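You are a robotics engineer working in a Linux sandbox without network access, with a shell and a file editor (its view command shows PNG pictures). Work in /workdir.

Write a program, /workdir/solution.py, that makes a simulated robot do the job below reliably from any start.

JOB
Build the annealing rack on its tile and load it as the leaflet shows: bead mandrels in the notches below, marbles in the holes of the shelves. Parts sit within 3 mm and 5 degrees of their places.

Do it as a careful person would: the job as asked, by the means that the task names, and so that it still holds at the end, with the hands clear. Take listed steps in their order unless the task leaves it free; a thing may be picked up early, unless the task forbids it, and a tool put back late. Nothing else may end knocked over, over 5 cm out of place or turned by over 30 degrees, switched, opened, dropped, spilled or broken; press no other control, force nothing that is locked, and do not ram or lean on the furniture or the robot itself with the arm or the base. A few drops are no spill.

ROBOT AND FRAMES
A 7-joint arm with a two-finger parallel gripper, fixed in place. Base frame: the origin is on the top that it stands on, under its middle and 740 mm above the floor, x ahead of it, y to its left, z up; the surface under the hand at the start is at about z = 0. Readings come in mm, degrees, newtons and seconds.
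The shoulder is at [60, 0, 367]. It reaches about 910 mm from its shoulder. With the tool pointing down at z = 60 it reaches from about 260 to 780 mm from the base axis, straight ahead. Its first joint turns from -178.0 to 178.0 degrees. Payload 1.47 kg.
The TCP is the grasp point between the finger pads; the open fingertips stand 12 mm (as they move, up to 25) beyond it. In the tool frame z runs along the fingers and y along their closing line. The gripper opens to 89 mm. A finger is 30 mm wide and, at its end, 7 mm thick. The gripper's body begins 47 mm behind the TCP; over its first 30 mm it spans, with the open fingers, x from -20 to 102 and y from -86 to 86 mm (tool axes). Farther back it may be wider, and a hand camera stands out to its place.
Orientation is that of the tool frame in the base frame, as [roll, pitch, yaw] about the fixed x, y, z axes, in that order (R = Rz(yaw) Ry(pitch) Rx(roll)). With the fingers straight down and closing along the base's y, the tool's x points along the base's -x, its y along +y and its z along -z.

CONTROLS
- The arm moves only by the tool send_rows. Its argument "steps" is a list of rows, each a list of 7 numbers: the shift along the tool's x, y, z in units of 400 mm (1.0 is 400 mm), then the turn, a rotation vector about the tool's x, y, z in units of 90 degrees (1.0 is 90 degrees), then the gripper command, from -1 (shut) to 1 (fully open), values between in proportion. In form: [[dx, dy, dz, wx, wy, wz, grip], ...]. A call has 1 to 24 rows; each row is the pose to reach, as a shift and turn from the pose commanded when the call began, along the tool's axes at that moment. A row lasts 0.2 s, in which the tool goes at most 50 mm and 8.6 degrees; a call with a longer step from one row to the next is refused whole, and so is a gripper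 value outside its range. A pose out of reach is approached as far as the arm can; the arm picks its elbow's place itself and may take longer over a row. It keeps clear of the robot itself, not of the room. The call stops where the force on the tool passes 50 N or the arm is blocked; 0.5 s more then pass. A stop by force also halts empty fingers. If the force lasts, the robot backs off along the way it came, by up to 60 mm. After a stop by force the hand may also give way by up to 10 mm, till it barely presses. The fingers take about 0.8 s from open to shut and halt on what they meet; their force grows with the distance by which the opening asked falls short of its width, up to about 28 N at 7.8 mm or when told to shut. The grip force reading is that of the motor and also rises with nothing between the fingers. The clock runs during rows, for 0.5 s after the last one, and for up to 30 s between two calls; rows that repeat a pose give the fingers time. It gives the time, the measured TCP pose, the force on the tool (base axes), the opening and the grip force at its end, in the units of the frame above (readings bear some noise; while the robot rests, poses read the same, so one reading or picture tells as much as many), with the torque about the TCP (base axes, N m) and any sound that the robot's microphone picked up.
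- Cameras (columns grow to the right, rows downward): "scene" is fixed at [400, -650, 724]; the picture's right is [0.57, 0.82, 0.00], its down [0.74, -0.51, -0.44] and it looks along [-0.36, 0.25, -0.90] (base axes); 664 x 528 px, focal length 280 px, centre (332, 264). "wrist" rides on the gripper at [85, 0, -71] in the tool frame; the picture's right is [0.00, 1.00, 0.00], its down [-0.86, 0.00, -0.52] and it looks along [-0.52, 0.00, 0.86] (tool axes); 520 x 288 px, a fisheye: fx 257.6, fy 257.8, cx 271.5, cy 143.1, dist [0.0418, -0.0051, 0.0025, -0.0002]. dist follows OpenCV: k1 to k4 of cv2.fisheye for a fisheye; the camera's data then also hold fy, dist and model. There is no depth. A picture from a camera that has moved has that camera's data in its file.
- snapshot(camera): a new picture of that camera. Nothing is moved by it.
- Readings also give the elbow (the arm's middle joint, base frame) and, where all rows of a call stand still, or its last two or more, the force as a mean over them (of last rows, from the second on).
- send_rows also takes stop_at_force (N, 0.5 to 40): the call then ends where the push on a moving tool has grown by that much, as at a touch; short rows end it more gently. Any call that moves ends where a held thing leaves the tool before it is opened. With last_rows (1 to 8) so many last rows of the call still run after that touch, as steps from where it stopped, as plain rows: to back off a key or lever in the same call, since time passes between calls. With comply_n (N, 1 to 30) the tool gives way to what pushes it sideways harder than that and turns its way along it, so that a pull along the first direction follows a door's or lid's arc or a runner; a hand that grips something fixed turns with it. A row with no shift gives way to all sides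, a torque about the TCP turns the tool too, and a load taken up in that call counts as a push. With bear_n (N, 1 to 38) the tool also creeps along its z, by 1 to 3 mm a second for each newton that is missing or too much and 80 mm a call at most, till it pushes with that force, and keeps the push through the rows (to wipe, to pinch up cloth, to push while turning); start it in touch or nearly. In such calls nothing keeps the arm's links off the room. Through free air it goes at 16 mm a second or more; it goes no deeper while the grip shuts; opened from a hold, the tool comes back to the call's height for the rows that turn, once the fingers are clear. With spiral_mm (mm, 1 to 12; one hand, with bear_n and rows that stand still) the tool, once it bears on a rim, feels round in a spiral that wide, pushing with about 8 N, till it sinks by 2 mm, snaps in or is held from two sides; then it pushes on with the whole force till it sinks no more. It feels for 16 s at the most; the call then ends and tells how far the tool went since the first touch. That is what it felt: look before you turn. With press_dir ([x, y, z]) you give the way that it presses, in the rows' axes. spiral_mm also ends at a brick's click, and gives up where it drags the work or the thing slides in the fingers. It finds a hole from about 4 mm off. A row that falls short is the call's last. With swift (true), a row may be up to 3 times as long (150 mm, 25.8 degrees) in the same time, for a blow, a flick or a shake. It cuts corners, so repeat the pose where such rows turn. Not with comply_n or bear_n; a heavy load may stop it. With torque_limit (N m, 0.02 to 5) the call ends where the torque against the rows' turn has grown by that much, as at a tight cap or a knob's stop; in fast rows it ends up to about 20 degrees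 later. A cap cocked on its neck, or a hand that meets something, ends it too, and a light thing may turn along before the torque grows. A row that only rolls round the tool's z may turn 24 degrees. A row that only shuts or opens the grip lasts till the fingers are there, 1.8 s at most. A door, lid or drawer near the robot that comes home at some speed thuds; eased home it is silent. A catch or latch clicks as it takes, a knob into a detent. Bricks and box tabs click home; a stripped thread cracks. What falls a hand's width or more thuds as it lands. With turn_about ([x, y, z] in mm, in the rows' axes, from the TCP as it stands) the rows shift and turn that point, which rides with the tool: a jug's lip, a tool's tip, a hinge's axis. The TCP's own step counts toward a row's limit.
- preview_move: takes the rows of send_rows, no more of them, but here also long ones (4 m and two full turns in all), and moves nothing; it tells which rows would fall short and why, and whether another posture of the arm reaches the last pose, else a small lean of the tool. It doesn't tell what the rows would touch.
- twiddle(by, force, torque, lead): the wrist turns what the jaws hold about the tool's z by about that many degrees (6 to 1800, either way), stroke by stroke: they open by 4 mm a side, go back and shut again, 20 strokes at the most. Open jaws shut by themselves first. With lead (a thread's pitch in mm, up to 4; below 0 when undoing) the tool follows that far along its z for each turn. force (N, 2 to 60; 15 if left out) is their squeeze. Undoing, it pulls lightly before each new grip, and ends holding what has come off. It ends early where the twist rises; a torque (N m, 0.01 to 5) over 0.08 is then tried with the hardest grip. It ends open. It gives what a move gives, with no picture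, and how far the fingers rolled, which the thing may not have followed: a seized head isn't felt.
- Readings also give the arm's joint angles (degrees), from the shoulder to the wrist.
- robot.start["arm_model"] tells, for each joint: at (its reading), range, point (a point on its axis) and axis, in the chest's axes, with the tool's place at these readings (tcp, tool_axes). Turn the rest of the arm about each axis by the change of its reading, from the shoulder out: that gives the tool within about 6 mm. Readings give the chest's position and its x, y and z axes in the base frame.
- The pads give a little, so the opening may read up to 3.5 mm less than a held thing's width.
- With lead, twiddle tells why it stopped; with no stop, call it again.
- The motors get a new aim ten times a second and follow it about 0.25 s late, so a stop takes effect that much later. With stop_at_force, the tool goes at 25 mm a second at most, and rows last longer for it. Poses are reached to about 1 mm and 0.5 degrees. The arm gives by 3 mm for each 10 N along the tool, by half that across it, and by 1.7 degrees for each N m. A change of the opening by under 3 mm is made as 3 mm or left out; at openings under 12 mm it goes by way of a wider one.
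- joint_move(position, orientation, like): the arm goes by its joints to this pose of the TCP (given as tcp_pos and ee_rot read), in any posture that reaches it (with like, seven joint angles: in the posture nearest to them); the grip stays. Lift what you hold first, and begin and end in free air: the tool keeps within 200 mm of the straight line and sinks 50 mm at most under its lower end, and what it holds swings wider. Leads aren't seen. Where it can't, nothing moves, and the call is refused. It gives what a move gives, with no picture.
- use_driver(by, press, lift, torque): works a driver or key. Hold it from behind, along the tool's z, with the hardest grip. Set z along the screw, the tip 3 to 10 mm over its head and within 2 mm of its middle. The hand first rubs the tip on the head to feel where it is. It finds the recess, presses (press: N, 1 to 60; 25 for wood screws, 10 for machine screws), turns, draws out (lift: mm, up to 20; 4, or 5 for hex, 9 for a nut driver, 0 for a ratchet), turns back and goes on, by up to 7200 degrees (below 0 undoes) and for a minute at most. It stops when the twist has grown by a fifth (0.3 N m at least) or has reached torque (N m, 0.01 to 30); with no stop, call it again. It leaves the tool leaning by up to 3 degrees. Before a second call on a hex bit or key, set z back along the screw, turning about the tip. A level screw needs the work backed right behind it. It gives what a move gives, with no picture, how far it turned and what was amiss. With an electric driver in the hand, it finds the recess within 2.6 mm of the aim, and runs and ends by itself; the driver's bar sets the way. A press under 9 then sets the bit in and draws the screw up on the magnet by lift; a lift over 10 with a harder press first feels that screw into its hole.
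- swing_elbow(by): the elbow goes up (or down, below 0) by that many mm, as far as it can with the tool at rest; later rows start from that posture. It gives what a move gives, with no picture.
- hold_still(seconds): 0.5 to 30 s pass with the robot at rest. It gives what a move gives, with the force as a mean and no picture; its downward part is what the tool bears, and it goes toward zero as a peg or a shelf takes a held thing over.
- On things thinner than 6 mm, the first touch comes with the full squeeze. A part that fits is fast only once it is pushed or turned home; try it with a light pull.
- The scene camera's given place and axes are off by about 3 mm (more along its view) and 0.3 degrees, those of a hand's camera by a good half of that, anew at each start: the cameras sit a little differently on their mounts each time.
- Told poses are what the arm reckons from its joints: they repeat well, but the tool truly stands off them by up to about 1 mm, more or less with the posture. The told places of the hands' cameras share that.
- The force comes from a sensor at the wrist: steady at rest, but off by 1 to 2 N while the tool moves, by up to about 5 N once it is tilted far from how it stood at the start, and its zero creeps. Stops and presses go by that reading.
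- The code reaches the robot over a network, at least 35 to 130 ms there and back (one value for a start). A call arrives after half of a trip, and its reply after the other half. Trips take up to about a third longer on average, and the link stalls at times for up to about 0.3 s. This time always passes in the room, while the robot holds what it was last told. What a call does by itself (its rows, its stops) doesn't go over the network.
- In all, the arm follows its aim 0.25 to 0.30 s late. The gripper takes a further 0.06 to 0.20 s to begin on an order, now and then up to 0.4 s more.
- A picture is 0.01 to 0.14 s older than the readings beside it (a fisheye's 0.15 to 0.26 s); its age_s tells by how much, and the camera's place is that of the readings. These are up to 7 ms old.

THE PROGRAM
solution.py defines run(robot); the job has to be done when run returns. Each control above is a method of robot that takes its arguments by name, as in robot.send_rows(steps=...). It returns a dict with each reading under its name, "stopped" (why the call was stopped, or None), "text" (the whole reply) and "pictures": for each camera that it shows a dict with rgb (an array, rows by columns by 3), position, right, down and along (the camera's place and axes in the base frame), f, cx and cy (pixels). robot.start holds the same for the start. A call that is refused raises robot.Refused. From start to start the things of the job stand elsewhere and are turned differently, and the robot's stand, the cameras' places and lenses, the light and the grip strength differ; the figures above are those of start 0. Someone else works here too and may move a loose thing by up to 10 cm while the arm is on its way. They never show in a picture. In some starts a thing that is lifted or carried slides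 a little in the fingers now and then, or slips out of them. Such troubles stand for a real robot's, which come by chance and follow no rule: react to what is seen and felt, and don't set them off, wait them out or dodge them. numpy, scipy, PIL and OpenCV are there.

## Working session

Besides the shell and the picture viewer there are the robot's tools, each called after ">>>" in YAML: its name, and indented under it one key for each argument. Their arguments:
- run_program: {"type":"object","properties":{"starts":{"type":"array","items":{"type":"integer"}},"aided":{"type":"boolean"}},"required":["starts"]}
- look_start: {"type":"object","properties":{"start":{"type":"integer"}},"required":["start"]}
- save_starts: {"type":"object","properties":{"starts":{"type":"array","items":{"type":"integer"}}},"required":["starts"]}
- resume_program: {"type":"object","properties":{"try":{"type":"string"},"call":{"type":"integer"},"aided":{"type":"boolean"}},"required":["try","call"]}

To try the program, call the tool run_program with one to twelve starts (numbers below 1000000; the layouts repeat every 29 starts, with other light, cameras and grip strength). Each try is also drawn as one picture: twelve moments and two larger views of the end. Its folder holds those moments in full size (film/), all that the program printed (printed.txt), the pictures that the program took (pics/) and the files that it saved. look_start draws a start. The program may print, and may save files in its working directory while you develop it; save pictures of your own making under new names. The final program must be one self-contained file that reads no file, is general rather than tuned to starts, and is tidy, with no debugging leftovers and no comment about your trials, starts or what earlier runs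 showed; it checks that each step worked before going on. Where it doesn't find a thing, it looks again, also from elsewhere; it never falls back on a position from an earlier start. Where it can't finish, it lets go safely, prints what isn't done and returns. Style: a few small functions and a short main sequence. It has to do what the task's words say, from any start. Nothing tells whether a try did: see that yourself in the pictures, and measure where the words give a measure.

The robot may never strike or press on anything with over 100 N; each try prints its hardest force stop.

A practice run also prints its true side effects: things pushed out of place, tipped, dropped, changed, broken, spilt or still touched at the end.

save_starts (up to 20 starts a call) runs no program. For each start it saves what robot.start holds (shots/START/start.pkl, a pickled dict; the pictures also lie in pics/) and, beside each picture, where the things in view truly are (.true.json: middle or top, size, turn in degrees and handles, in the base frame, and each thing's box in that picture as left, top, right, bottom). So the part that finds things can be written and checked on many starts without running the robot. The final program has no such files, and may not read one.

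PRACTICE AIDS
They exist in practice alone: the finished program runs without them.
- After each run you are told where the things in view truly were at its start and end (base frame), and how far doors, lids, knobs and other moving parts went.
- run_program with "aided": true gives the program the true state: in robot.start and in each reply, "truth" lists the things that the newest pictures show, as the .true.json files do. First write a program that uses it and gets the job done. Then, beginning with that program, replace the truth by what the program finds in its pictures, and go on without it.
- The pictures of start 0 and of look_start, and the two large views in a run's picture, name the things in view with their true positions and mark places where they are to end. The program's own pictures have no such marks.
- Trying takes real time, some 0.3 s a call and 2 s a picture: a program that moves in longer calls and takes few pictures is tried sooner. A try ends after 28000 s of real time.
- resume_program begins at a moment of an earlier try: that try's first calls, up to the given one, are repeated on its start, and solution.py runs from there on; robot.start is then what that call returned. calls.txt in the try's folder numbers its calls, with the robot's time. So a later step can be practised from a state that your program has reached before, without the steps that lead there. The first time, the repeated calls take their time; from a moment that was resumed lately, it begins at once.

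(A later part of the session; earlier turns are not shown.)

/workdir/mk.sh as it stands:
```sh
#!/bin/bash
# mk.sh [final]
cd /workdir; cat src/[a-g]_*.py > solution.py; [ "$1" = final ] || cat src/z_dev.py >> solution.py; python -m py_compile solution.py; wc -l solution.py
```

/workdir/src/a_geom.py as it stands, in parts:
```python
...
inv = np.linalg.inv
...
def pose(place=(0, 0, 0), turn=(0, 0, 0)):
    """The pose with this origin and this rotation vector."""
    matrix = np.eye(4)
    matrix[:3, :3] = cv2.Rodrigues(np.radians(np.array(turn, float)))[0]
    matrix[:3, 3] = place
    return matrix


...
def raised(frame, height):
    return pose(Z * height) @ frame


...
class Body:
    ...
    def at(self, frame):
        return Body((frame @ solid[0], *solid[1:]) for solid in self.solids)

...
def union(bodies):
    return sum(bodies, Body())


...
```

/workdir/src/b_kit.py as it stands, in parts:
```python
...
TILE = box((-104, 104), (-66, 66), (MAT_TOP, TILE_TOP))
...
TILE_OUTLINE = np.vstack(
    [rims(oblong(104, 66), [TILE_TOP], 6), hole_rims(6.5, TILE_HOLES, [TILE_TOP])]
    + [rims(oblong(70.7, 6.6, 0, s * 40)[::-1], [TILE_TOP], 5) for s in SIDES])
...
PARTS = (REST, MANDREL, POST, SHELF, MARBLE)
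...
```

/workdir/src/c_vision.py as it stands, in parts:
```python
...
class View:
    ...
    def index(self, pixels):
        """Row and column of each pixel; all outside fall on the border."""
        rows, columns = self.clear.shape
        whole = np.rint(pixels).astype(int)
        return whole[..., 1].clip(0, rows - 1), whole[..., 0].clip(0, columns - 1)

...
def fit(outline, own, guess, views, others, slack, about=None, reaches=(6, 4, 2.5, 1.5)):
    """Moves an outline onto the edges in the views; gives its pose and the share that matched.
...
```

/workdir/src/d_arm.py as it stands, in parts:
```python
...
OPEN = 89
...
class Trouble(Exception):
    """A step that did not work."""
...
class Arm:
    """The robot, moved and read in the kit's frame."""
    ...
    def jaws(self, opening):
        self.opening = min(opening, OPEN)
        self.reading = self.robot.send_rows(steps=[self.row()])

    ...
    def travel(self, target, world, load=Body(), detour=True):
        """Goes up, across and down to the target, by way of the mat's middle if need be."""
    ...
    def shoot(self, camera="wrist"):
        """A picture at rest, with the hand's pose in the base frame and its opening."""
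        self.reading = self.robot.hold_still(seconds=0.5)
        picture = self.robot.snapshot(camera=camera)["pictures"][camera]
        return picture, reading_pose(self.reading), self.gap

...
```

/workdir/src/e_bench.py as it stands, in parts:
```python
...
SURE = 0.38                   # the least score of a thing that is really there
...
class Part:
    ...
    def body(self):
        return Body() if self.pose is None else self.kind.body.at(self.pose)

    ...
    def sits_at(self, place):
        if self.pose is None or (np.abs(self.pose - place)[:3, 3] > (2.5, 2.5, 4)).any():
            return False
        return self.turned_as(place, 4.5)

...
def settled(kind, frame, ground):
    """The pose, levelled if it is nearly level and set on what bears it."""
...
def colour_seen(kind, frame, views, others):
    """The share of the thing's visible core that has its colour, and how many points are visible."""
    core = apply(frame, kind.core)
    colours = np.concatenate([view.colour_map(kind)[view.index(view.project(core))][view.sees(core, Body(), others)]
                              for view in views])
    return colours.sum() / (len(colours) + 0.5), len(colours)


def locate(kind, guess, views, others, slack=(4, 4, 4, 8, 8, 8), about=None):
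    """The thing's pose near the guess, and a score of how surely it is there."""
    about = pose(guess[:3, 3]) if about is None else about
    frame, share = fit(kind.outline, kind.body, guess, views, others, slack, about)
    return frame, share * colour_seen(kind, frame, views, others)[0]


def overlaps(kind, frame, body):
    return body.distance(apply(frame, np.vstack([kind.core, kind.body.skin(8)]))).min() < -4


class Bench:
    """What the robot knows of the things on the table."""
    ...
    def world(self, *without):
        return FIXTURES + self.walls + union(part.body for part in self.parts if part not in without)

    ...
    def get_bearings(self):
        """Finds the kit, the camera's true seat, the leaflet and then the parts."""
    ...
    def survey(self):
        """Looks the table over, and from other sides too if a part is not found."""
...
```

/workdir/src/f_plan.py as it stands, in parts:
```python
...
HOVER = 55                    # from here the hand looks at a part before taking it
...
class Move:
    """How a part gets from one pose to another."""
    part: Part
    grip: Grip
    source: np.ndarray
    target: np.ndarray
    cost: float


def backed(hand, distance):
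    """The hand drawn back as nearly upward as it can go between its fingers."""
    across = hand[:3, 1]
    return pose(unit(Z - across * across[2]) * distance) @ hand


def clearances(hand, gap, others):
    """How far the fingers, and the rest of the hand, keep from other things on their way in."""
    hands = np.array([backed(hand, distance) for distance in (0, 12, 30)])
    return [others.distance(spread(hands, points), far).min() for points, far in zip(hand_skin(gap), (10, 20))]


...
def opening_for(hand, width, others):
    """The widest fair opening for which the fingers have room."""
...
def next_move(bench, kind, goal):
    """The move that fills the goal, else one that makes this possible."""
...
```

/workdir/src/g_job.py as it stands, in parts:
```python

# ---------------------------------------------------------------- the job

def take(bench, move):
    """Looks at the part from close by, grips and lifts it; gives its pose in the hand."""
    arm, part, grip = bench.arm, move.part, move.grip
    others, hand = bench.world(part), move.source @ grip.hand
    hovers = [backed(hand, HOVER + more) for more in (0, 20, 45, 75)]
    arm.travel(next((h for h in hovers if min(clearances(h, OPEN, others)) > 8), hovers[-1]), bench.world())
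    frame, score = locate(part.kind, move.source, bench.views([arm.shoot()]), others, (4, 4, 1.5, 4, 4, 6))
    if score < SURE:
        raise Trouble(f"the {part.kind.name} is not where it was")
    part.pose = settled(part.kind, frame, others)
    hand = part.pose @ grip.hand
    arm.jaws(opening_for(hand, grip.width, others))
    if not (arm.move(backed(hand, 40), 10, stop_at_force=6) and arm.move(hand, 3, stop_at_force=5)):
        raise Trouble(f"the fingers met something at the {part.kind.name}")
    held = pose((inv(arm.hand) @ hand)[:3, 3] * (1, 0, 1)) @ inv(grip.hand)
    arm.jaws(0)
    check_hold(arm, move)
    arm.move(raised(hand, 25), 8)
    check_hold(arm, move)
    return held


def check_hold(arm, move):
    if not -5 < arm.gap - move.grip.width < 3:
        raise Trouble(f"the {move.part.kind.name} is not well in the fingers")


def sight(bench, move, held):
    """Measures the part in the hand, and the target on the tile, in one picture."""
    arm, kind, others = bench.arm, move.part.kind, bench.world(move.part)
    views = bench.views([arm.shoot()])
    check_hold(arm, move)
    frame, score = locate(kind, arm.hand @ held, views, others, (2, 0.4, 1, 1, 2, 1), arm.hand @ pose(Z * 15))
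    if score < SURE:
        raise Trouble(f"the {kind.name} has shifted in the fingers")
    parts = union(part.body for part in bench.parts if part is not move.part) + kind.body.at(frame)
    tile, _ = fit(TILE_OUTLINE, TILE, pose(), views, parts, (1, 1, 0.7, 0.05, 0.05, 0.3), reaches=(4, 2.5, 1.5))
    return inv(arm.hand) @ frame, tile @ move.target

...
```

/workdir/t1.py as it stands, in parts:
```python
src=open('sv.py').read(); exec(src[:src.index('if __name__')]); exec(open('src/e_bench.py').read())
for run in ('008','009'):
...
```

```bash
cd /workdir && python - <<'E'
s=open('src/e_bench.py').read()
old=s[s.index('def locate('):s.index('def overlaps(')]
new='''def locate(kind, guess, views, others, slack=(4, 4, 4, 8, 8, 8), about=None, shifts=(0 * X,)):
    """The thing's pose near the guess, tried with each shift, and a score of how surely it is there."""
    about = pose(guess[:3, 3]) if about is None else about
    fits = [fit(kind.outline, kind.body, pose(shift) @ guess, views, others, slack, about) for shift in shifts]
    scored = [(frame, share * colour_seen(kind, frame, views, others)[0]) for frame, share in fits]
    return max(scored, key=lambda found: found[1] - 0.004 * np.linalg.norm((found[0] - guess)[:3, 3]))


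'''
s=s.replace(old,new); open('src/e_bench.py','w').write(s)
f=open('src/f_plan.py').read()
f=f.replace("""    target: np.ndarray
    cost: float
""","""    target: np.ndarray
    cost: float
    held: np.ndarray = None   # the part's pose in the hand, once it is lifted
""")
open('src/f_plan.py','w').write(f)
open('src/g_job.py','w').write('''

# ---------------------------------------------------------------- the job

AROUND = np.array([0 * X, 2.5 * X, -2.5 * X, 2.5 * Y, -2.5 * Y])
SLIDES = np.arange(0, 16, 2.5)[:, None] * -Z


def take(bench, move):
    """Looks at the part from close by, grips it and lifts it."""
    arm, part, grip = bench.arm, move.part, move.grip
    others, hand = bench.world(part), move.source @ grip.hand
    hovers = [backed(hand, HOVER + more) for more in (0, 20, 45, 75)]
    arm.travel(next((h for h in hovers if min(clearances(h, OPEN, others)) > 8), hovers[-1]), bench.world())
    frame, score = locate(part.kind, move.source, bench.views([arm.shoot()]), others, (4, 4, 1, 3, 3, 6), None, AROUND)
    if score < SURE:
        raise Trouble(f"the {part.kind.name} is not where it was")
    move.source = part.pose = settled(part.kind, frame, others)
    hand = move.source @ grip.hand
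    arm.jaws(opening_for(hand, grip.width, others))
    if not (arm.move(backed(hand, 40), 10, stop_at_force=6) and arm.move(hand, 3, stop_at_force=5)):
        raise Trouble(f"the fingers met something at the {part.kind.name}")
    offset = pose((inv(arm.hand) @ hand)[:3, 3] * (1, 0, 1))
    arm.jaws(0)
    check_hold(arm, move)
    move.held = offset @ inv(grip.hand)
    arm.move(raised(hand, 25), 8)
    check_hold(arm, move)


def check_hold(arm, move):
    if not -5 < arm.gap - move.grip.width < 3:
        raise Trouble(f"the {move.part.kind.name} is not well in the fingers")


def sight(bench, move):
    """Measures the part in the hand and the tile in one picture; gives the hand's pose for the target."""
    arm, kind, others = bench.arm, move.part.kind, bench.world(move.part)
    views = bench.views([arm.shoot()])
    check_hold(arm, move)
    frame, score = locate(kind, arm.hand @ move.held, views, others, (1.5, 0.5, 2, 1, 2, 1),
                          arm.hand @ pose(Z * 15), SLIDES)
    if score < SURE:
        raise Trouble(f"the {kind.name} has shifted in the fingers")
    move.held = inv(arm.hand) @ frame
    parts = union(part.body for part in bench.parts if part is not move.part) + kind.body.at(frame)
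    tile, _ = fit(TILE_OUTLINE, TILE, pose(), views, parts, (1, 1, 0.7, 0.05, 0.05, 0.3), reaches=(4, 2.5, 1.5))
    return tile @ move.target @ inv(move.held)


def put(bench, move):
    """Carries the part over its target, lines it up by sight, lowers it home and lets go."""
    arm, part, kind = bench.arm, move.part, move.part.kind
    others, above = bench.world(part), kind.sink + 16
    arm.travel(raised(move.target, above) @ inv(move.held), others, kind.body.at(move.held))
    for attempt in range(5):
        check_hold(arm, move)
        hand = sight(bench, move)
        arm.move(raised(hand, kind.sink + 4), 4, stop_at_force=4)
        arm.move(raised(hand, -3), 1.5, stop_at_force=3)
        check_hold(arm, move)
        if arm.hand[2, 3] < hand[2, 3] + 3:
            break
        arm.move(raised(hand, above), 8)
    else:
        raise Trouble(f"the {kind.name} does not go in")
    part.pose = move.target
    let_go(bench, move)
    frame, score = locate(kind, move.target, bench.views([arm.shoot()]), others, (3, 3, 1, 3, 3, 3), None, AROUND)
    if score < SURE:
        raise Trouble(f"the {kind.name} did not stay where it was put")
    part.pose = settled(kind, frame, others)


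def let_go(bench, move):
    """Opens as far as there is room, draws back and opens fully."""
    arm, hand = bench.arm, inv(bench.arm.kit) @ bench.arm.aim
    if arm.opening == 0:
        arm.jaws(opening_for(hand, max(arm.gap, move.grip.width), bench.world(move.part)))
    move.held = None
    arm.move(backed(hand, HOVER), 10)
    arm.jaws(OPEN)


def recover(bench, move):
    """Takes a part that is still in the fingers back to where it came from, and frees the hand."""
    arm = bench.arm
    if move.held is not None and arm.gap > 3:
        hand = move.source @ inv(move.held)
        arm.move(raised(arm.hand, 25), 8, stop_at_force=15)
        arm.travel(raised(hand, 35), bench.world(move.part), move.part.kind.body.at(move.held))
        arm.move(raised(hand, -5), 1.7, stop_at_force=3)
    let_go(bench, move)


def open_goals(bench):
    return [(kind, goal) for kind in PARTS for goal in kind.goals
            if not any(part.kind is kind and part.sits_at(goal) for part in bench.parts)]


def run(robot):
    bench = Bench(Arm(robot))
    bench.get_bearings()
    troubles = 0
    while open_goals(bench) and troubles < 3:
        move = None
        try:
            move = next_move(bench, *open_goals(bench)[0])
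            take(bench, move)
            put(bench, move)
        except Trouble as trouble:
            print(trouble)
            troubles += 1
            if move:
                recover(bench, move)
            bench.survey()
''')
E
./mk.sh
```

```text
1346 solution.py
```

>>> run_program:
  starts: [23]

```text
start 23: the program ran to its end; ended at 360 s after 228 calls; force stops 0; side effects: none; picture: runs/010_start23/film.png
truly, at the start (base frame, mm): notched mandrel rest middle [681.0, -247.0, 35.0], turned -135.0 degrees; narrow kiln shelf middle [739.0, -276.0, 32.0], turned -135.0 degrees; notched mandrel rest middle [375.0, 59.0, 35.0], turned -135.0 degrees; narrow kiln shelf middle [346.0, 117.0, 32.0], turned -135.0 degrees; kiln post middle [830.0, -88.0, 36.0], turned -74.0 degrees; sea swirl marble middle [748.0, -109.0, 37.0], turned 135.0 degrees; bead mandrel middle [691.0, -30.0, 33.0], turned 135.0 degrees; kiln post middle [272.0, 4.0, 50.0], turned -166.0 degrees; sea swirl marble middle [513.0, 126.0, 37.0], turned 135.0 degrees; bead mandrel middle [592.0, 69.0, 33.0], turned 135.0 degrees; kiln post middle [523.0, -256.0, 50.0], turned 110.0 degrees; sea swirl marble middle [706.0, -151.0, 37.0], turned 135.0 degrees; bead mandrel middle [656.0, -65.0, 33.0], turned 135.0 degrees; kiln post middle [423.0, -224.0, 11.0], turned -48.0 degrees; sea swirl marble middle [471.0, 84.0, 37.0], turned 135.0 degrees; bead mandrel middle [556.0, 33.0, 33.0], turned 135.0 degrees
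truly, at the end (base frame, mm): notched mandrel rest middle [542.0, -80.0, 37.0], turned 135.0 degrees; narrow kiln shelf middle [739.0, -276.0, 32.0], turned -135.0 degrees; notched mandrel rest middle [486.0, -137.0, 37.0], turned 135.0 degrees; narrow kiln shelf middle [346.0, 117.0, 32.0], turned -135.0 degrees; kiln post middle [830.0, -88.0, 36.0], turned -74.0 degrees; sea swirl marble middle [748.0, -109.0, 37.0], turned 135.0 degrees; bead mandrel middle [691.0, -30.0, 33.0], turned 135.0 degrees; kiln post middle [272.0, 4.0, 50.0], turned -166.0 degrees; sea swirl marble middle [513.0, 126.0, 37.0], turned 135.0 degrees; bead mandrel middle [592.0, 69.0, 33.0], turned 135.0 degrees; kiln post middle [523.0, -257.0, 50.0], turned 110.0 degrees; sea swirl marble middle [706.0, -151.0, 37.0], turned 135.0 degrees; bead mandrel middle [655.0, -66.0, 33.0], turned 135.0 degrees; kiln post middle [423.0, -224.0, 11.0], turned -48.0 degrees; sea swirl marble middle [471.0, 84.0, 37.0], turned 135.0 degrees; bead mandrel middle [556.0, 33.0, 33.0], turned 135.0 degrees
the rest does not go in
the mandrel has shifted in the fingers
the mandrel has shifted in the fingers
```

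```bash
cd /workdir && sed -n '17,200p' runs/010*/log.txt | cut -c1-190
```

```text
STOCK re(-216,-20,35)t90 re(216,-20,35)t90 ma(-70,-130,33) ma(-70,-180,33) ma(70,-130,33) ma(69,-180,33) po(-209,-237,36)t0 po(-18,146,11)t90 po(251,92,50)t0 po(-111,99,50)t0 sh(-278,-40,32)
MOVE rest (216,-20,35) -> (0,40,40) w 12 cost 0.1 (216.3,-20.1,59.3)hd-90 ln-0 (-0.0,40.0,64.3)hd180 ln-0 cpu 33
    t61 travel (216.3,-20.1,114.3)hd-90 ln-0 via z114 [4, 1, 6, 160, 0, 19, -34]
    shot 8
    locate rest (214.8,-19.6,35.1) d (-1.5,0.5,0.1) (0.0,0.7,-0.1) score 0.67
    jaws 30 29.9 0.0 F (0.1,-0.1,-0.2)
    t66 move (214.8,-19.6,99.3)hd-90 ln0 err (-0.6,-0.3,-0.2) (-0.1,-0.1,-0.0) F (0.4,-0.0,0.1) gap 29.9  
    t69 move (214.8,-19.6,59.3)hd-90 ln0 err (0.2,0.2,-0.2) (-0.1,-0.1,0.1) F (0.5,-0.2,0.6) gap 29.9  
    jaws 0 11.9 22.4 F (0.8,-0.3,0.6)
    t72 move (214.8,-19.6,84.3)hd-90 ln0 err (0.0,0.0,-0.2) (-0.1,-0.1,0.1) F (0.4,-0.1,-1.1) gap 11.9  
    t73 move (214.8,-19.6,149.1)hd-90 ln0 err (0.2,0.2,-0.1) (-0.0,-0.1,0.0) F (0.1,0.5,-1.3) gap 11.9  
    t78 move (0.2,40.0,88.1)hd180 ln-0 err (0.1,0.6,0.4) (-0.1,-0.1,0.2) F (0.5,-0.1,-1.1) gap 11.9  
    t78 travel (0.2,40.0,88.1)hd180 ln-0 via z88 [-17, 23, -1, 134, 1, 24, 26]
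    shot 9
    locate rest (0.6,40.8,64.5) d (0.6,0.4,0.4) (-0.5,-0.9,-0.1) score 0.69
    tile (-0.2,0.5,0.1)(-0.0,-0.0,-0.1) 0.94
    t81 move (-0.2,40.0,75.9)hd-180 ln1 err (-0.4,-0.1,0.2) (0.1,0.1,0.2) F (0.4,-0.3,-0.8) gap 11.9  
    t83 move (-0.2,40.0,60.9)hd-180 ln1 err (0.1,-0.1,8.3) (0.1,0.1,0.2) F (1.2,0.1,-0.1) gap 11.9 stopped in row 6: the force on the tool changed by as much as was asked; the commanded pose
    t84 move (-0.2,40.0,87.9)hd-180 ln1 err (0.1,-0.1,0.5) (0.1,0.1,0.2) F (0.4,-0.2,-1.1) gap 11.9  
    shot 10
    locate rest (-0.2,40.4,64.7) d (-0.2,-0.0,0.2) (-0.1,-0.1,0.1) score 0.69
    tile (-0.2,0.2,0.2)(-0.0,-0.0,-0.1) 0.93
    t87 move (-0.0,39.7,75.7)hd-180 ln1 err (-0.3,-0.0,0.4) (-0.0,-0.1,0.2) F (0.2,-0.5,-1.1) gap 11.9  
    t89 move (-0.0,39.7,60.7)hd-180 ln1 err (0.3,-0.0,8.6) (-0.0,-0.2,0.2) F (0.3,-0.1,-1.2) gap 11.9 stopped in row 7: the force on the tool changed by as much as was asked; the commanded p
    t90 move (-0.0,39.7,87.7)hd-180 ln1 err (0.0,0.3,-0.5) (-0.0,-0.1,0.2) F (0.1,-0.1,-0.9) gap 11.9  
    shot 11
    locate rest (0.3,40.5,63.4) d (0.5,0.1,-0.1) (0.1,0.0,-0.1) score 0.69
    tile (-0.0,0.4,0.1)(-0.0,-0.0,-0.0) 0.93
    t92 move (-0.4,39.8,75.7)hd-180 ln1 err (0.3,-0.1,-0.3) (0.1,-0.0,0.1) F (0.4,-0.2,-0.9) gap 11.9  
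    t94 move (-0.4,39.8,60.7)hd-180 ln1 err (0.2,-0.0,8.4) (0.1,-0.0,0.1) F (1.5,0.4,0.3) gap 11.9 stopped in row 7: the force on the tool changed by as much as was asked; the commanded pose
    t96 move (-0.4,39.8,87.7)hd-180 ln1 err (-0.3,-0.1,-0.1) (0.1,-0.0,0.1) F (0.3,-0.1,-1.3) gap 11.9  
    shot 12
    locate rest (-0.4,40.3,64.0) d (-0.2,-0.1,-0.1) (0.1,0.1,-0.0) score 0.69
    tile (-0.2,0.3,-0.1)(-0.0,-0.0,-0.0) 0.93
    t98 move (-0.4,39.8,75.6)hd-180 ln1 err (-0.0,-0.1,0.2) (0.2,0.0,0.1) F (0.1,-0.3,-1.3) gap 11.9  
    t100 move (-0.4,39.8,60.6)hd-180 ln1 err (0.1,-0.3,9.2) (0.2,0.0,0.1) F (0.6,-0.1,-1.2) gap 11.9 stopped in row 7: the force on the tool changed by as much as was asked; the commanded po
    t101 move (-0.4,39.8,87.6)hd-180 ln1 err (0.1,-0.0,-0.1) (0.2,0.1,0.1) F (0.5,-0.4,-1.1) gap 11.9  
    shot 13
    locate rest (-0.4,40.4,63.6) d (-0.2,0.1,0.0) (0.0,-0.1,-0.1) score 0.68
    tile (-0.2,0.3,-0.1)(-0.0,-0.0,-0.0) 0.93
    t104 move (-0.1,39.8,75.6)hd-180 ln1 err (-0.1,0.1,-0.2) (0.2,0.0,0.1) F (0.3,0.3,-1.1) gap 11.9  
    t106 move (-0.1,39.8,60.6)hd-180 ln1 err (0.0,0.1,8.9) (0.2,-0.1,0.1) F (-0.1,0.1,-1.0) gap 11.9 stopped in row 6: the force on the tool changed by as much as was asked; the commanded po
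    t107 move (-0.1,39.8,87.6)hd-180 ln1 err (0.0,0.3,-0.1) (0.2,0.0,0.1) F (0.2,-0.1,-0.9) gap 11.9  
  !! put the rest does not go in
    t109 move (-0.1,40.1,112.5)hd-180 ln1 err (-0.2,-0.1,-0.1) (0.0,-0.0,-0.0) F (0.4,-0.2,-1.0) gap 11.9  
    t110 move (-0.3,40.1,158.7)hd-180 ln1 err (-0.4,0.5,-0.7) (0.0,-0.1,0.0) F (0.4,-0.1,-0.9) gap 11.9  
    t115 move (215.3,-19.5,93.7)hd-90 ln1 err (0.1,-0.0,0.4) (0.1,-0.3,-0.1) F (0.4,-0.4,-1.0) gap 11.9  
    t115 travel (215.3,-19.5,93.7)hd-90 ln1 via z94 [10, 6, 0, 160, 2, 13, -36]
    t120 move (215.3,-19.5,53.7)hd-90 ln1 err (0.0,-0.4,11.2) (0.1,-0.3,-0.1) F (0.4,-0.4,-0.7) gap 11.9 stopped in row 20: the force on the tool changed by as much as was asked; the command
    jaws 30 29.6 0.0 F (0.7,-0.0,0.2)
    t123 move (215.7,-19.5,119.9)hd-90 ln1 err (-0.0,0.3,-0.6) (0.1,-0.2,-0.1) F (0.6,-0.1,-0.2) gap 29.6  
    jaws 89 88.4 0.1 F (0.6,-0.0,-0.3)
    t126 travel (190.0,-113.0,199.7)hd-90 ln25 via z200 [17, -6, -1, 153, 49, 16, -75]
    shot 14
    t130 travel (-0.0,-113.0,199.7)hd-90 ln25 via z200 [-11, 15, 4, 125, 40, 30, -86]
    shot 15
    t132 travel (-190.0,-113.0,199.7)hd-90 ln25 via z200 [-22, 44, 4, 80, 27, 49, -81]
    shot 16
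    t139 travel (-190.0,33.0,199.7)hd90 ln25 via z200 [-16, 48, -1, 69, -21, 77, 125]
    shot 17
    t142 travel (0.0,33.0,199.7)hd90 ln25 via z200 [-8, 17, 0, 117, -22, 63, 140]
    shot 18
    t145 travel (190.0,33.0,199.7)hd90 ln25 via z200 [2, -5, 8, 145, -15, 62, 155]
    shot 19
STOCK re(-217,-20,35)t90 re(216,-21,35)t90 ma(-70,-130,33) ma(-71,-180,33) ma(69,-130,33) ma(69,-180,33) po(-210,-237,36)t0 po(-18,146,11)t90 po(251,92,50)t0 po(-112,99,50)t0 sh(-278,-40,32)
MOVE rest (216,-21,35) -> (0,40,40) w 12 cost 0.1 (216.2,-20.7,59.3)hd-90 ln-0 (-0.0,40.0,64.3)hd180 ln-0 cpu 36
    t152 travel (216.2,-20.7,114.3)hd-90 ln-0 via z114 [5, 1, 6, 160, 0, 19, -35]
    shot 20
    locate rest (215.7,-20.2,34.9) d (-0.4,0.5,-0.1) (0.3,-0.4,0.2) score 0.70
    jaws 30 29.6 0.2 F (0.4,-0.2,0.1)
    t156 move (215.7,-20.2,99.3)hd-89 ln0 err (0.2,-0.2,-0.1) (-0.2,-0.0,0.1) F (0.4,-0.5,-0.3) gap 29.6  
    t159 move (215.7,-20.2,59.3)hd-89 ln0 err (0.2,-0.5,-0.1) (-0.2,-0.0,0.1) F (0.5,-0.1,0.3) gap 29.6  
    jaws 0 11.9 22.2 F (0.3,-0.3,0.3)
    t162 move (215.7,-20.2,84.3)hd-89 ln0 err (0.2,0.3,-0.1) (-0.2,-0.0,0.1) F (0.2,-0.1,-1.0) gap 11.9  
    t163 move (215.9,-19.9,149.2)hd-89 ln0 err (0.5,0.8,-0.1) (0.1,0.0,0.0) F (0.6,-0.3,-1.3) gap 11.9  
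    t168 move (-0.5,40.0,88.2)hd180 ln-0 err (0.1,-0.4,-0.6) (-0.0,-0.1,-0.2) F (0.3,-0.3,-1.3) gap 11.9  
    t168 travel (-0.5,40.0,88.2)hd180 ln-0 via z88 [-16, 23, -1, 133, 1, 24, 26]
    shot 21
    locate rest (0.4,40.4,64.1) d (0.0,0.5,0.3) (-0.1,-1.1,-0.3) score 0.67
    tile (-0.1,0.4,0.2)(-0.0,-0.0,-0.0) 0.94
    t171 move (-0.2,39.9,76.2)hd-180 ln1 err (0.0,0.0,0.0) (0.0,-0.1,0.1) F (0.3,-0.6,-0.5) gap 11.9  
    t173 move (-0.2,39.9,61.2)hd-180 ln1 err (0.4,0.3,7.6) (0.0,-0.2,0.1) F (0.4,-0.3,-1.0) gap 11.9 stopped in row 7: the force on the tool changed by as much as was asked; the commanded po
    t174 move (-0.2,39.9,88.2)hd-180 ln1 err (0.2,0.1,0.1) (0.0,-0.1,0.1) F (0.1,-0.0,-1.2) gap 11.9  
    shot 22
    locate rest (-0.0,40.2,64.6) d (0.1,-0.2,-0.2) (0.1,0.0,0.1) score 0.67
    tile (-0.3,0.2,0.2)(-0.0,-0.0,-0.0) 0.94
    t177 move (-0.5,39.9,76.3)hd-180 ln1 err (0.2,-0.3,0.7) (0.1,-0.1,0.1) F (0.4,-0.1,-0.6) gap 11.9  
    t179 move (-0.5,39.9,61.3)hd-180 ln1 err (0.0,-0.3,8.1) (0.1,-0.1,0.0) F (1.1,0.2,-0.1) gap 11.9 stopped in row 8: the force on the tool changed by as much as was asked; the commanded po
    t180 move (-0.5,39.9,88.3)hd-180 ln1 err (0.4,-0.2,0.6) (0.1,-0.1,0.1) F (0.4,-0.2,-0.8) gap 11.9  
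    shot 23
    locate rest (0.0,40.2,64.6) d (-0.2,0.2,0.2) (0.0,-0.0,-0.0) score 0.68
    tile (-0.3,0.3,0.1)(-0.0,-0.0,-0.0) 0.94
    t183 move (-0.3,39.9,76.0)hd-180 ln1 err (-0.2,-0.0,0.3) (0.1,-0.1,0.1) F (0.4,-0.4,-1.1) gap 11.9  
    t184 move (-0.3,39.9,61.0)hd-180 ln1 err (0.0,-0.3,8.9) (0.1,-0.2,0.1) F (0.1,-0.5,-1.1) gap 11.9 stopped in row 7: the force on the tool changed by as much as was asked; the commanded p
    t186 move (-0.3,39.9,88.0)hd-180 ln1 err (-0.1,-0.2,-0.1) (0.1,-0.1,0.1) F (0.1,-0.3,-1.3) gap 11.9  
    shot 24
    locate rest (-0.5,40.0,63.7) d (-0.2,-0.3,-0.0) (0.3,0.7,0.0) score 0.68
    tile (-0.3,0.3,0.1)(-0.0,-0.0,-0.0) 0.94
    t188 move (-0.4,40.2,76.1)hd-180 ln0 err (-0.3,-0.2,-0.3) (-0.2,0.1,0.2) F (0.5,-0.1,-0.7) gap 11.9  
    t190 move (-0.4,40.2,61.1)hd-180 ln0 err (0.3,-0.2,7.8) (-0.2,0.1,0.1) F (0.1,-0.5,-0.9) gap 11.9 stopped in row 7: the force on the tool changed by as much as was asked; the commanded p
    t191 move (-0.4,40.2,88.1)hd-180 ln0 err (0.4,0.0,0.7) (-0.2,0.1,0.2) F (0.3,-0.4,-0.9) gap 11.9  
    shot 25
    locate rest (-0.0,40.6,64.7) d (-0.1,0.4,0.1) (0.0,-0.0,-0.1) score 0.67
    tile (-0.3,0.6,0.1)(-0.0,-0.0,-0.0) 0.93
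    t194 move (-0.3,40.2,75.9)hd-180 ln0 err (0.1,-0.2,0.7) (-0.2,0.1,0.1) F (0.4,-0.4,-1.1) gap 11.9  
    t197 move (-0.3,40.2,60.9)hd-180 ln0 err (0.1,0.1,1.0) (-0.2,0.1,0.1) F (0.3,-0.6,-0.7) gap 11.9  
    jaws 30 29.6 0.2 F (0.3,-0.6,-0.2)
    t200 move (-0.3,40.5,115.9)hd-180 ln0 err (0.5,0.0,0.9) (-0.2,0.1,0.1) F (0.1,-0.7,0.2) gap 29.6  
    jaws 89 88.7 0.1 F (0.2,-0.8,-0.2)
    shot 26
    locate rest (-1.3,40.5,38.5) d (-1.3,0.5,-1.5) (0.6,0.5,0.1) score 0.76
MOVE rest (-217,-20,35) -> (0,-40,40) w 12 cost 0.2 (-216.6,-20.0,59.3)hd-90 ln-0 (-0.0,-40.0,64.3)hd180 ln-0 cpu 38
    t205 travel (-216.6,-20.0,114.3)hd-90 ln-0 via z114 [-22, 54, 1, 71, 0, 55, -66]
    shot 27
    locate rest (-216.0,-18.8,34.8) d (0.6,1.2,-0.2) (0.8,-1.7,0.0) score 0.71
    jaws 30 30.4 0.1 F (0.8,-0.5,0.0)
    t209 move (-216.0,-18.8,99.3)hd-90 ln0 err (0.2,-0.3,-0.5) (-0.2,-0.2,-0.3) F (0.2,-0.2,-0.1) gap 30.4  
    t212 move (-216.0,-18.8,59.3)hd-90 ln0 err (0.0,-0.2,0.2) (-0.2,-0.1,-0.3) F (0.3,-0.7,0.0) gap 30.4  
    jaws 0 11.9 21.8 F (0.6,-0.1,-0.1)
    t215 move (-216.0,-18.8,84.3)hd-90 ln0 err (0.5,0.1,0.4) (-0.2,-0.1,0.2) F (0.3,-0.6,-1.3) gap 11.9  
    t216 move (-215.5,-18.7,149.7)hd-90 ln0 err (0.4,0.4,0.1) (0.0,-0.1,0.0) F (0.5,-0.5,-0.9) gap 11.9  
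    t222 move (-0.2,-40.0,88.5)hd180 ln-0 err (0.7,0.2,-0.3) (0.2,-0.0,0.1) F (0.4,-0.5,-0.9) gap 11.9  
    t222 travel (-0.2,-40.0,88.5)hd180 ln-0 via z88 [-8, 28, -1, 124, 0, 28, 35]
    shot 28
    locate rest (-0.1,-39.6,64.5) d (-0.9,0.1,0.6) (0.2,-0.5,-0.3) score 0.70
    tile (-0.2,0.4,-0.1)(-0.0,-0.0,0.0) 0.92
    t224 move (0.7,-39.6,75.8)hd-180 ln1 err (-0.2,0.4,-0.0) (-0.0,-0.0,-0.2) F (0.4,-0.6,-1.3) gap 11.9  
    t227 move (0.7,-39.6,60.8)hd-180 ln1 err (0.0,-0.1,0.6) (-0.0,-0.1,-0.2) F (0.4,-0.6,-0.1) gap 11.9  
    jaws 30 29.6 0.0 F (0.4,-0.4,0.1)
    t230 move (0.7,-39.4,115.8)hd-180 ln1 err (0.6,0.2,0.1) (0.1,-0.1,-0.2) F (0.3,-0.4,-0.2) gap 29.6  
    jaws 89 88.4 0.0 F (0.4,-0.4,-0.5)
    shot 29
    locate rest (-1.4,-39.2,39.4) d (-1.4,0.8,-0.6) (0.4,1.0,0.1) score 0.75
MOVE mandrel (-70,-130,33) -> (-54,0,49) w 21 cost 0.1 (-70.3,-129.8,50.3)hd-180 ln-0 (-54.0,-0.0,66.3)hd-90 ln-0 cpu 39
    t234 move (1.2,-39.4,125.3)hd-180 ln0 err (0.3,0.3,0.1) (-0.1,-0.0,0.0) F (0.1,-0.4,-0.1) gap 88.4  
    t237 move (-70.3,-129.8,105.3)hd-180 ln-0 err (0.3,-0.5,-0.4) (-0.1,0.2,-0.2) F (0.3,-0.3,0.0) gap 88.4  
    t237 travel (-70.3,-129.8,105.3)hd-180 ln-0 via z105 [-5, 42, -1, 96, 1, 42, 38]
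    shot 30
    locate mandrel (-69.7,-129.4,32.8) d (0.6,0.5,-0.2) (0.1,0.3,-0.5) score 0.44
    jaws 39 39.1 0.1 F (0.4,-0.1,0.1)
    t240 move (-69.7,-129.4,90.3)hd180 ln-0 err (-0.1,0.1,0.0) (-0.1,0.2,-0.2) F (0.4,-0.4,-0.2) gap 39.1  
    t244 move (-69.7,-129.4,50.3)hd180 ln-0 err (0.1,-0.1,0.4) (-0.0,0.2,-0.2) F (0.4,-0.6,-0.3) gap 39.1  
    jaws 0 20.0 21.8 F (0.3,-0.8,-0.3)
    t247 move (-69.7,-129.4,75.3)hd180 ln-0 err (0.0,0.0,-0.2) (-0.0,0.1,-0.2) F (0.6,0.1,-0.2) gap 20.0  
    t248 move (-69.7,-129.4,140.1)hd180 ln0 err (0.3,0.0,-0.2) (0.0,0.0,-0.0) F (0.3,-0.8,-0.1) gap 20.0  
    t253 move (-54.0,0.1,94.7)hd-90 ln-0 err (-0.2,-0.2,-0.3) (-0.0,-0.0,0.0) F (0.5,-0.8,0.0) gap 20.0  
    t253 travel (-54.0,0.1,94.7)hd-90 ln-0 via z95 [-17, 30, 0, 118, 0, 31, -61]
    shot 31
    locate mandrel (-54.4,0.2,77.8) d (-0.3,0.4,0.8) (1.1,0.1,0.2) score 0.27
  !! put the mandrel has shifted in the fingers
    t256 move (-54.2,-0.1,119.7)hd-90 ln0 err (0.4,0.1,-0.2) (0.0,-0.0,-0.0) F (0.4,-0.4,-0.4) gap 20.0  
    t257 move (-53.8,-0.0,125.7)hd-90 ln0 err (0.1,0.0,0.4) (0.0,-0.0,-0.0) F (0.5,-0.4,0.0) gap 20.0  
    t262 move (-69.6,-129.4,85.7)hd180 ln-0 err (0.3,-0.5,0.2) (-0.1,-0.0,0.2) F (0.4,-0.6,0.2) gap 20.0  
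    t262 travel (-69.6,-129.4,85.7)hd180 ln-0 via z86 [-6, 44, -1, 96, 1, 40, 38]
    t267 move (-69.6,-129.4,45.7)hd180 ln-0 err (-0.3,-0.4,4.9) (-0.1,-0.0,0.2) F (0.3,-0.8,0.3) gap 20.0 stopped in row 24: the force on the tool changed by as much as was asked; the comman
    jaws 39 38.3 0.0 F (0.3,-0.6,-0.2)
    t270 move (-69.6,-129.4,105.6)hd180 ln-0 err (-0.1,-0.1,-0.6) (-0.1,-0.0,0.2) F (0.4,-0.6,-0.3) gap 38.3  
    jaws 89 88.4 0.1 F (0.4,-0.2,-0.2)
    t273 move (-69.7,-129.8,125.8)hd-180 ln-0 err (-0.1,0.2,-0.1) (-0.0,0.1,-0.0) F (0.4,-0.6,-0.1) gap 88.4  
    t276 travel (190.0,-113.0,199.7)hd-90 ln25 via z200 [12, -6, 3, 153, 50, 16, -76]
    shot 32
    t279 travel (-0.0,-113.0,199.7)hd-90 ln25 via z200 [-11, 15, 4, 125, 39, 30, -85]
    shot 33
    t282 travel (-190.0,-113.0,199.7)hd-90 ln25 via z200 [-22, 43, 4, 80, 27, 48, -82]
    shot 34
    t289 travel (-190.0,33.0,199.7)hd90 ln25 via z200 [-16, 48, -3, 68, -20, 77, 124]
    shot 35
    t292 travel (0.0,33.0,199.7)hd90 ln25 via z200 [-6, 17, -1, 117, -22, 63, 140]
    shot 36
    t294 travel (190.0,33.0,199.7)hd90 ln25 via z200 [4, -5, 7, 145, -15, 62, 155]
    shot 37
STOCK re* re* ma(-71,-129,33) ma(-71,-180,33) ma(70,-130,33) ma(69,-180,33) po(-209,-237,36)t0 po(-17,146,11)t90 po(251,92,50)t0 po(-111,99,50)t0 sh(-278,-40,32) sh(278,-40,32) ma(-166,-105,
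MOVE mandrel (-71,-129,33) -> (-54,0,49) w 21 cost 0.1 (-70.7,-129.4,50.3)hd-180 ln-0 (-54.0,-0.0,66.3)hd-90 ln-0 cpu 41
    t301 move (-70.7,-129.4,105.3)hd-180 ln-0 err (-0.3,0.0,0.4) (-0.1,-0.0,-0.1) F (0.4,-0.1,0.2) gap 88.4  
    t301 travel (-70.7,-129.4,105.3)hd-180 ln-0 via z105 [-6, 42, -1, 96, 1, 43, 38]
    shot 38
    locate mandrel (-69.9,-128.9,32.9) d (0.8,0.5,-0.1) (0.0,0.9,-0.6) score 0.44
    jaws 39 38.3 0.0 F (0.4,-0.7,-0.2)
    t305 move (-69.9,-128.9,90.3)hd180 ln-0 err (-0.0,-0.4,-0.4) (-0.1,-0.0,-0.1) F (0.6,-0.6,0.0) gap 38.3  
    t308 move (-69.9,-128.9,50.3)hd180 ln-0 err (-0.0,-0.1,-0.2) (-0.1,-0.0,0.0) F (0.7,-0.4,0.4) gap 38.3  
    jaws 0 20.0 22.0 F (0.4,-0.8,0.3)
    t311 move (-69.9,-128.9,75.3)hd180 ln-0 err (-0.1,0.1,0.2) (-0.1,-0.0,-0.1) F (0.2,-0.6,-0.5) gap 20.0  
    t312 move (-70.0,-128.8,140.5)hd180 ln-0 err (0.4,0.6,-0.5) (0.1,-0.1,0.1) F (0.4,-0.5,0.0) gap 20.0  
    t317 move (-54.0,-0.0,94.1)hd-90 ln-0 err (0.3,0.3,-0.0) (-0.0,0.2,-0.3) F (0.6,-0.8,0.1) gap 19.7  
```

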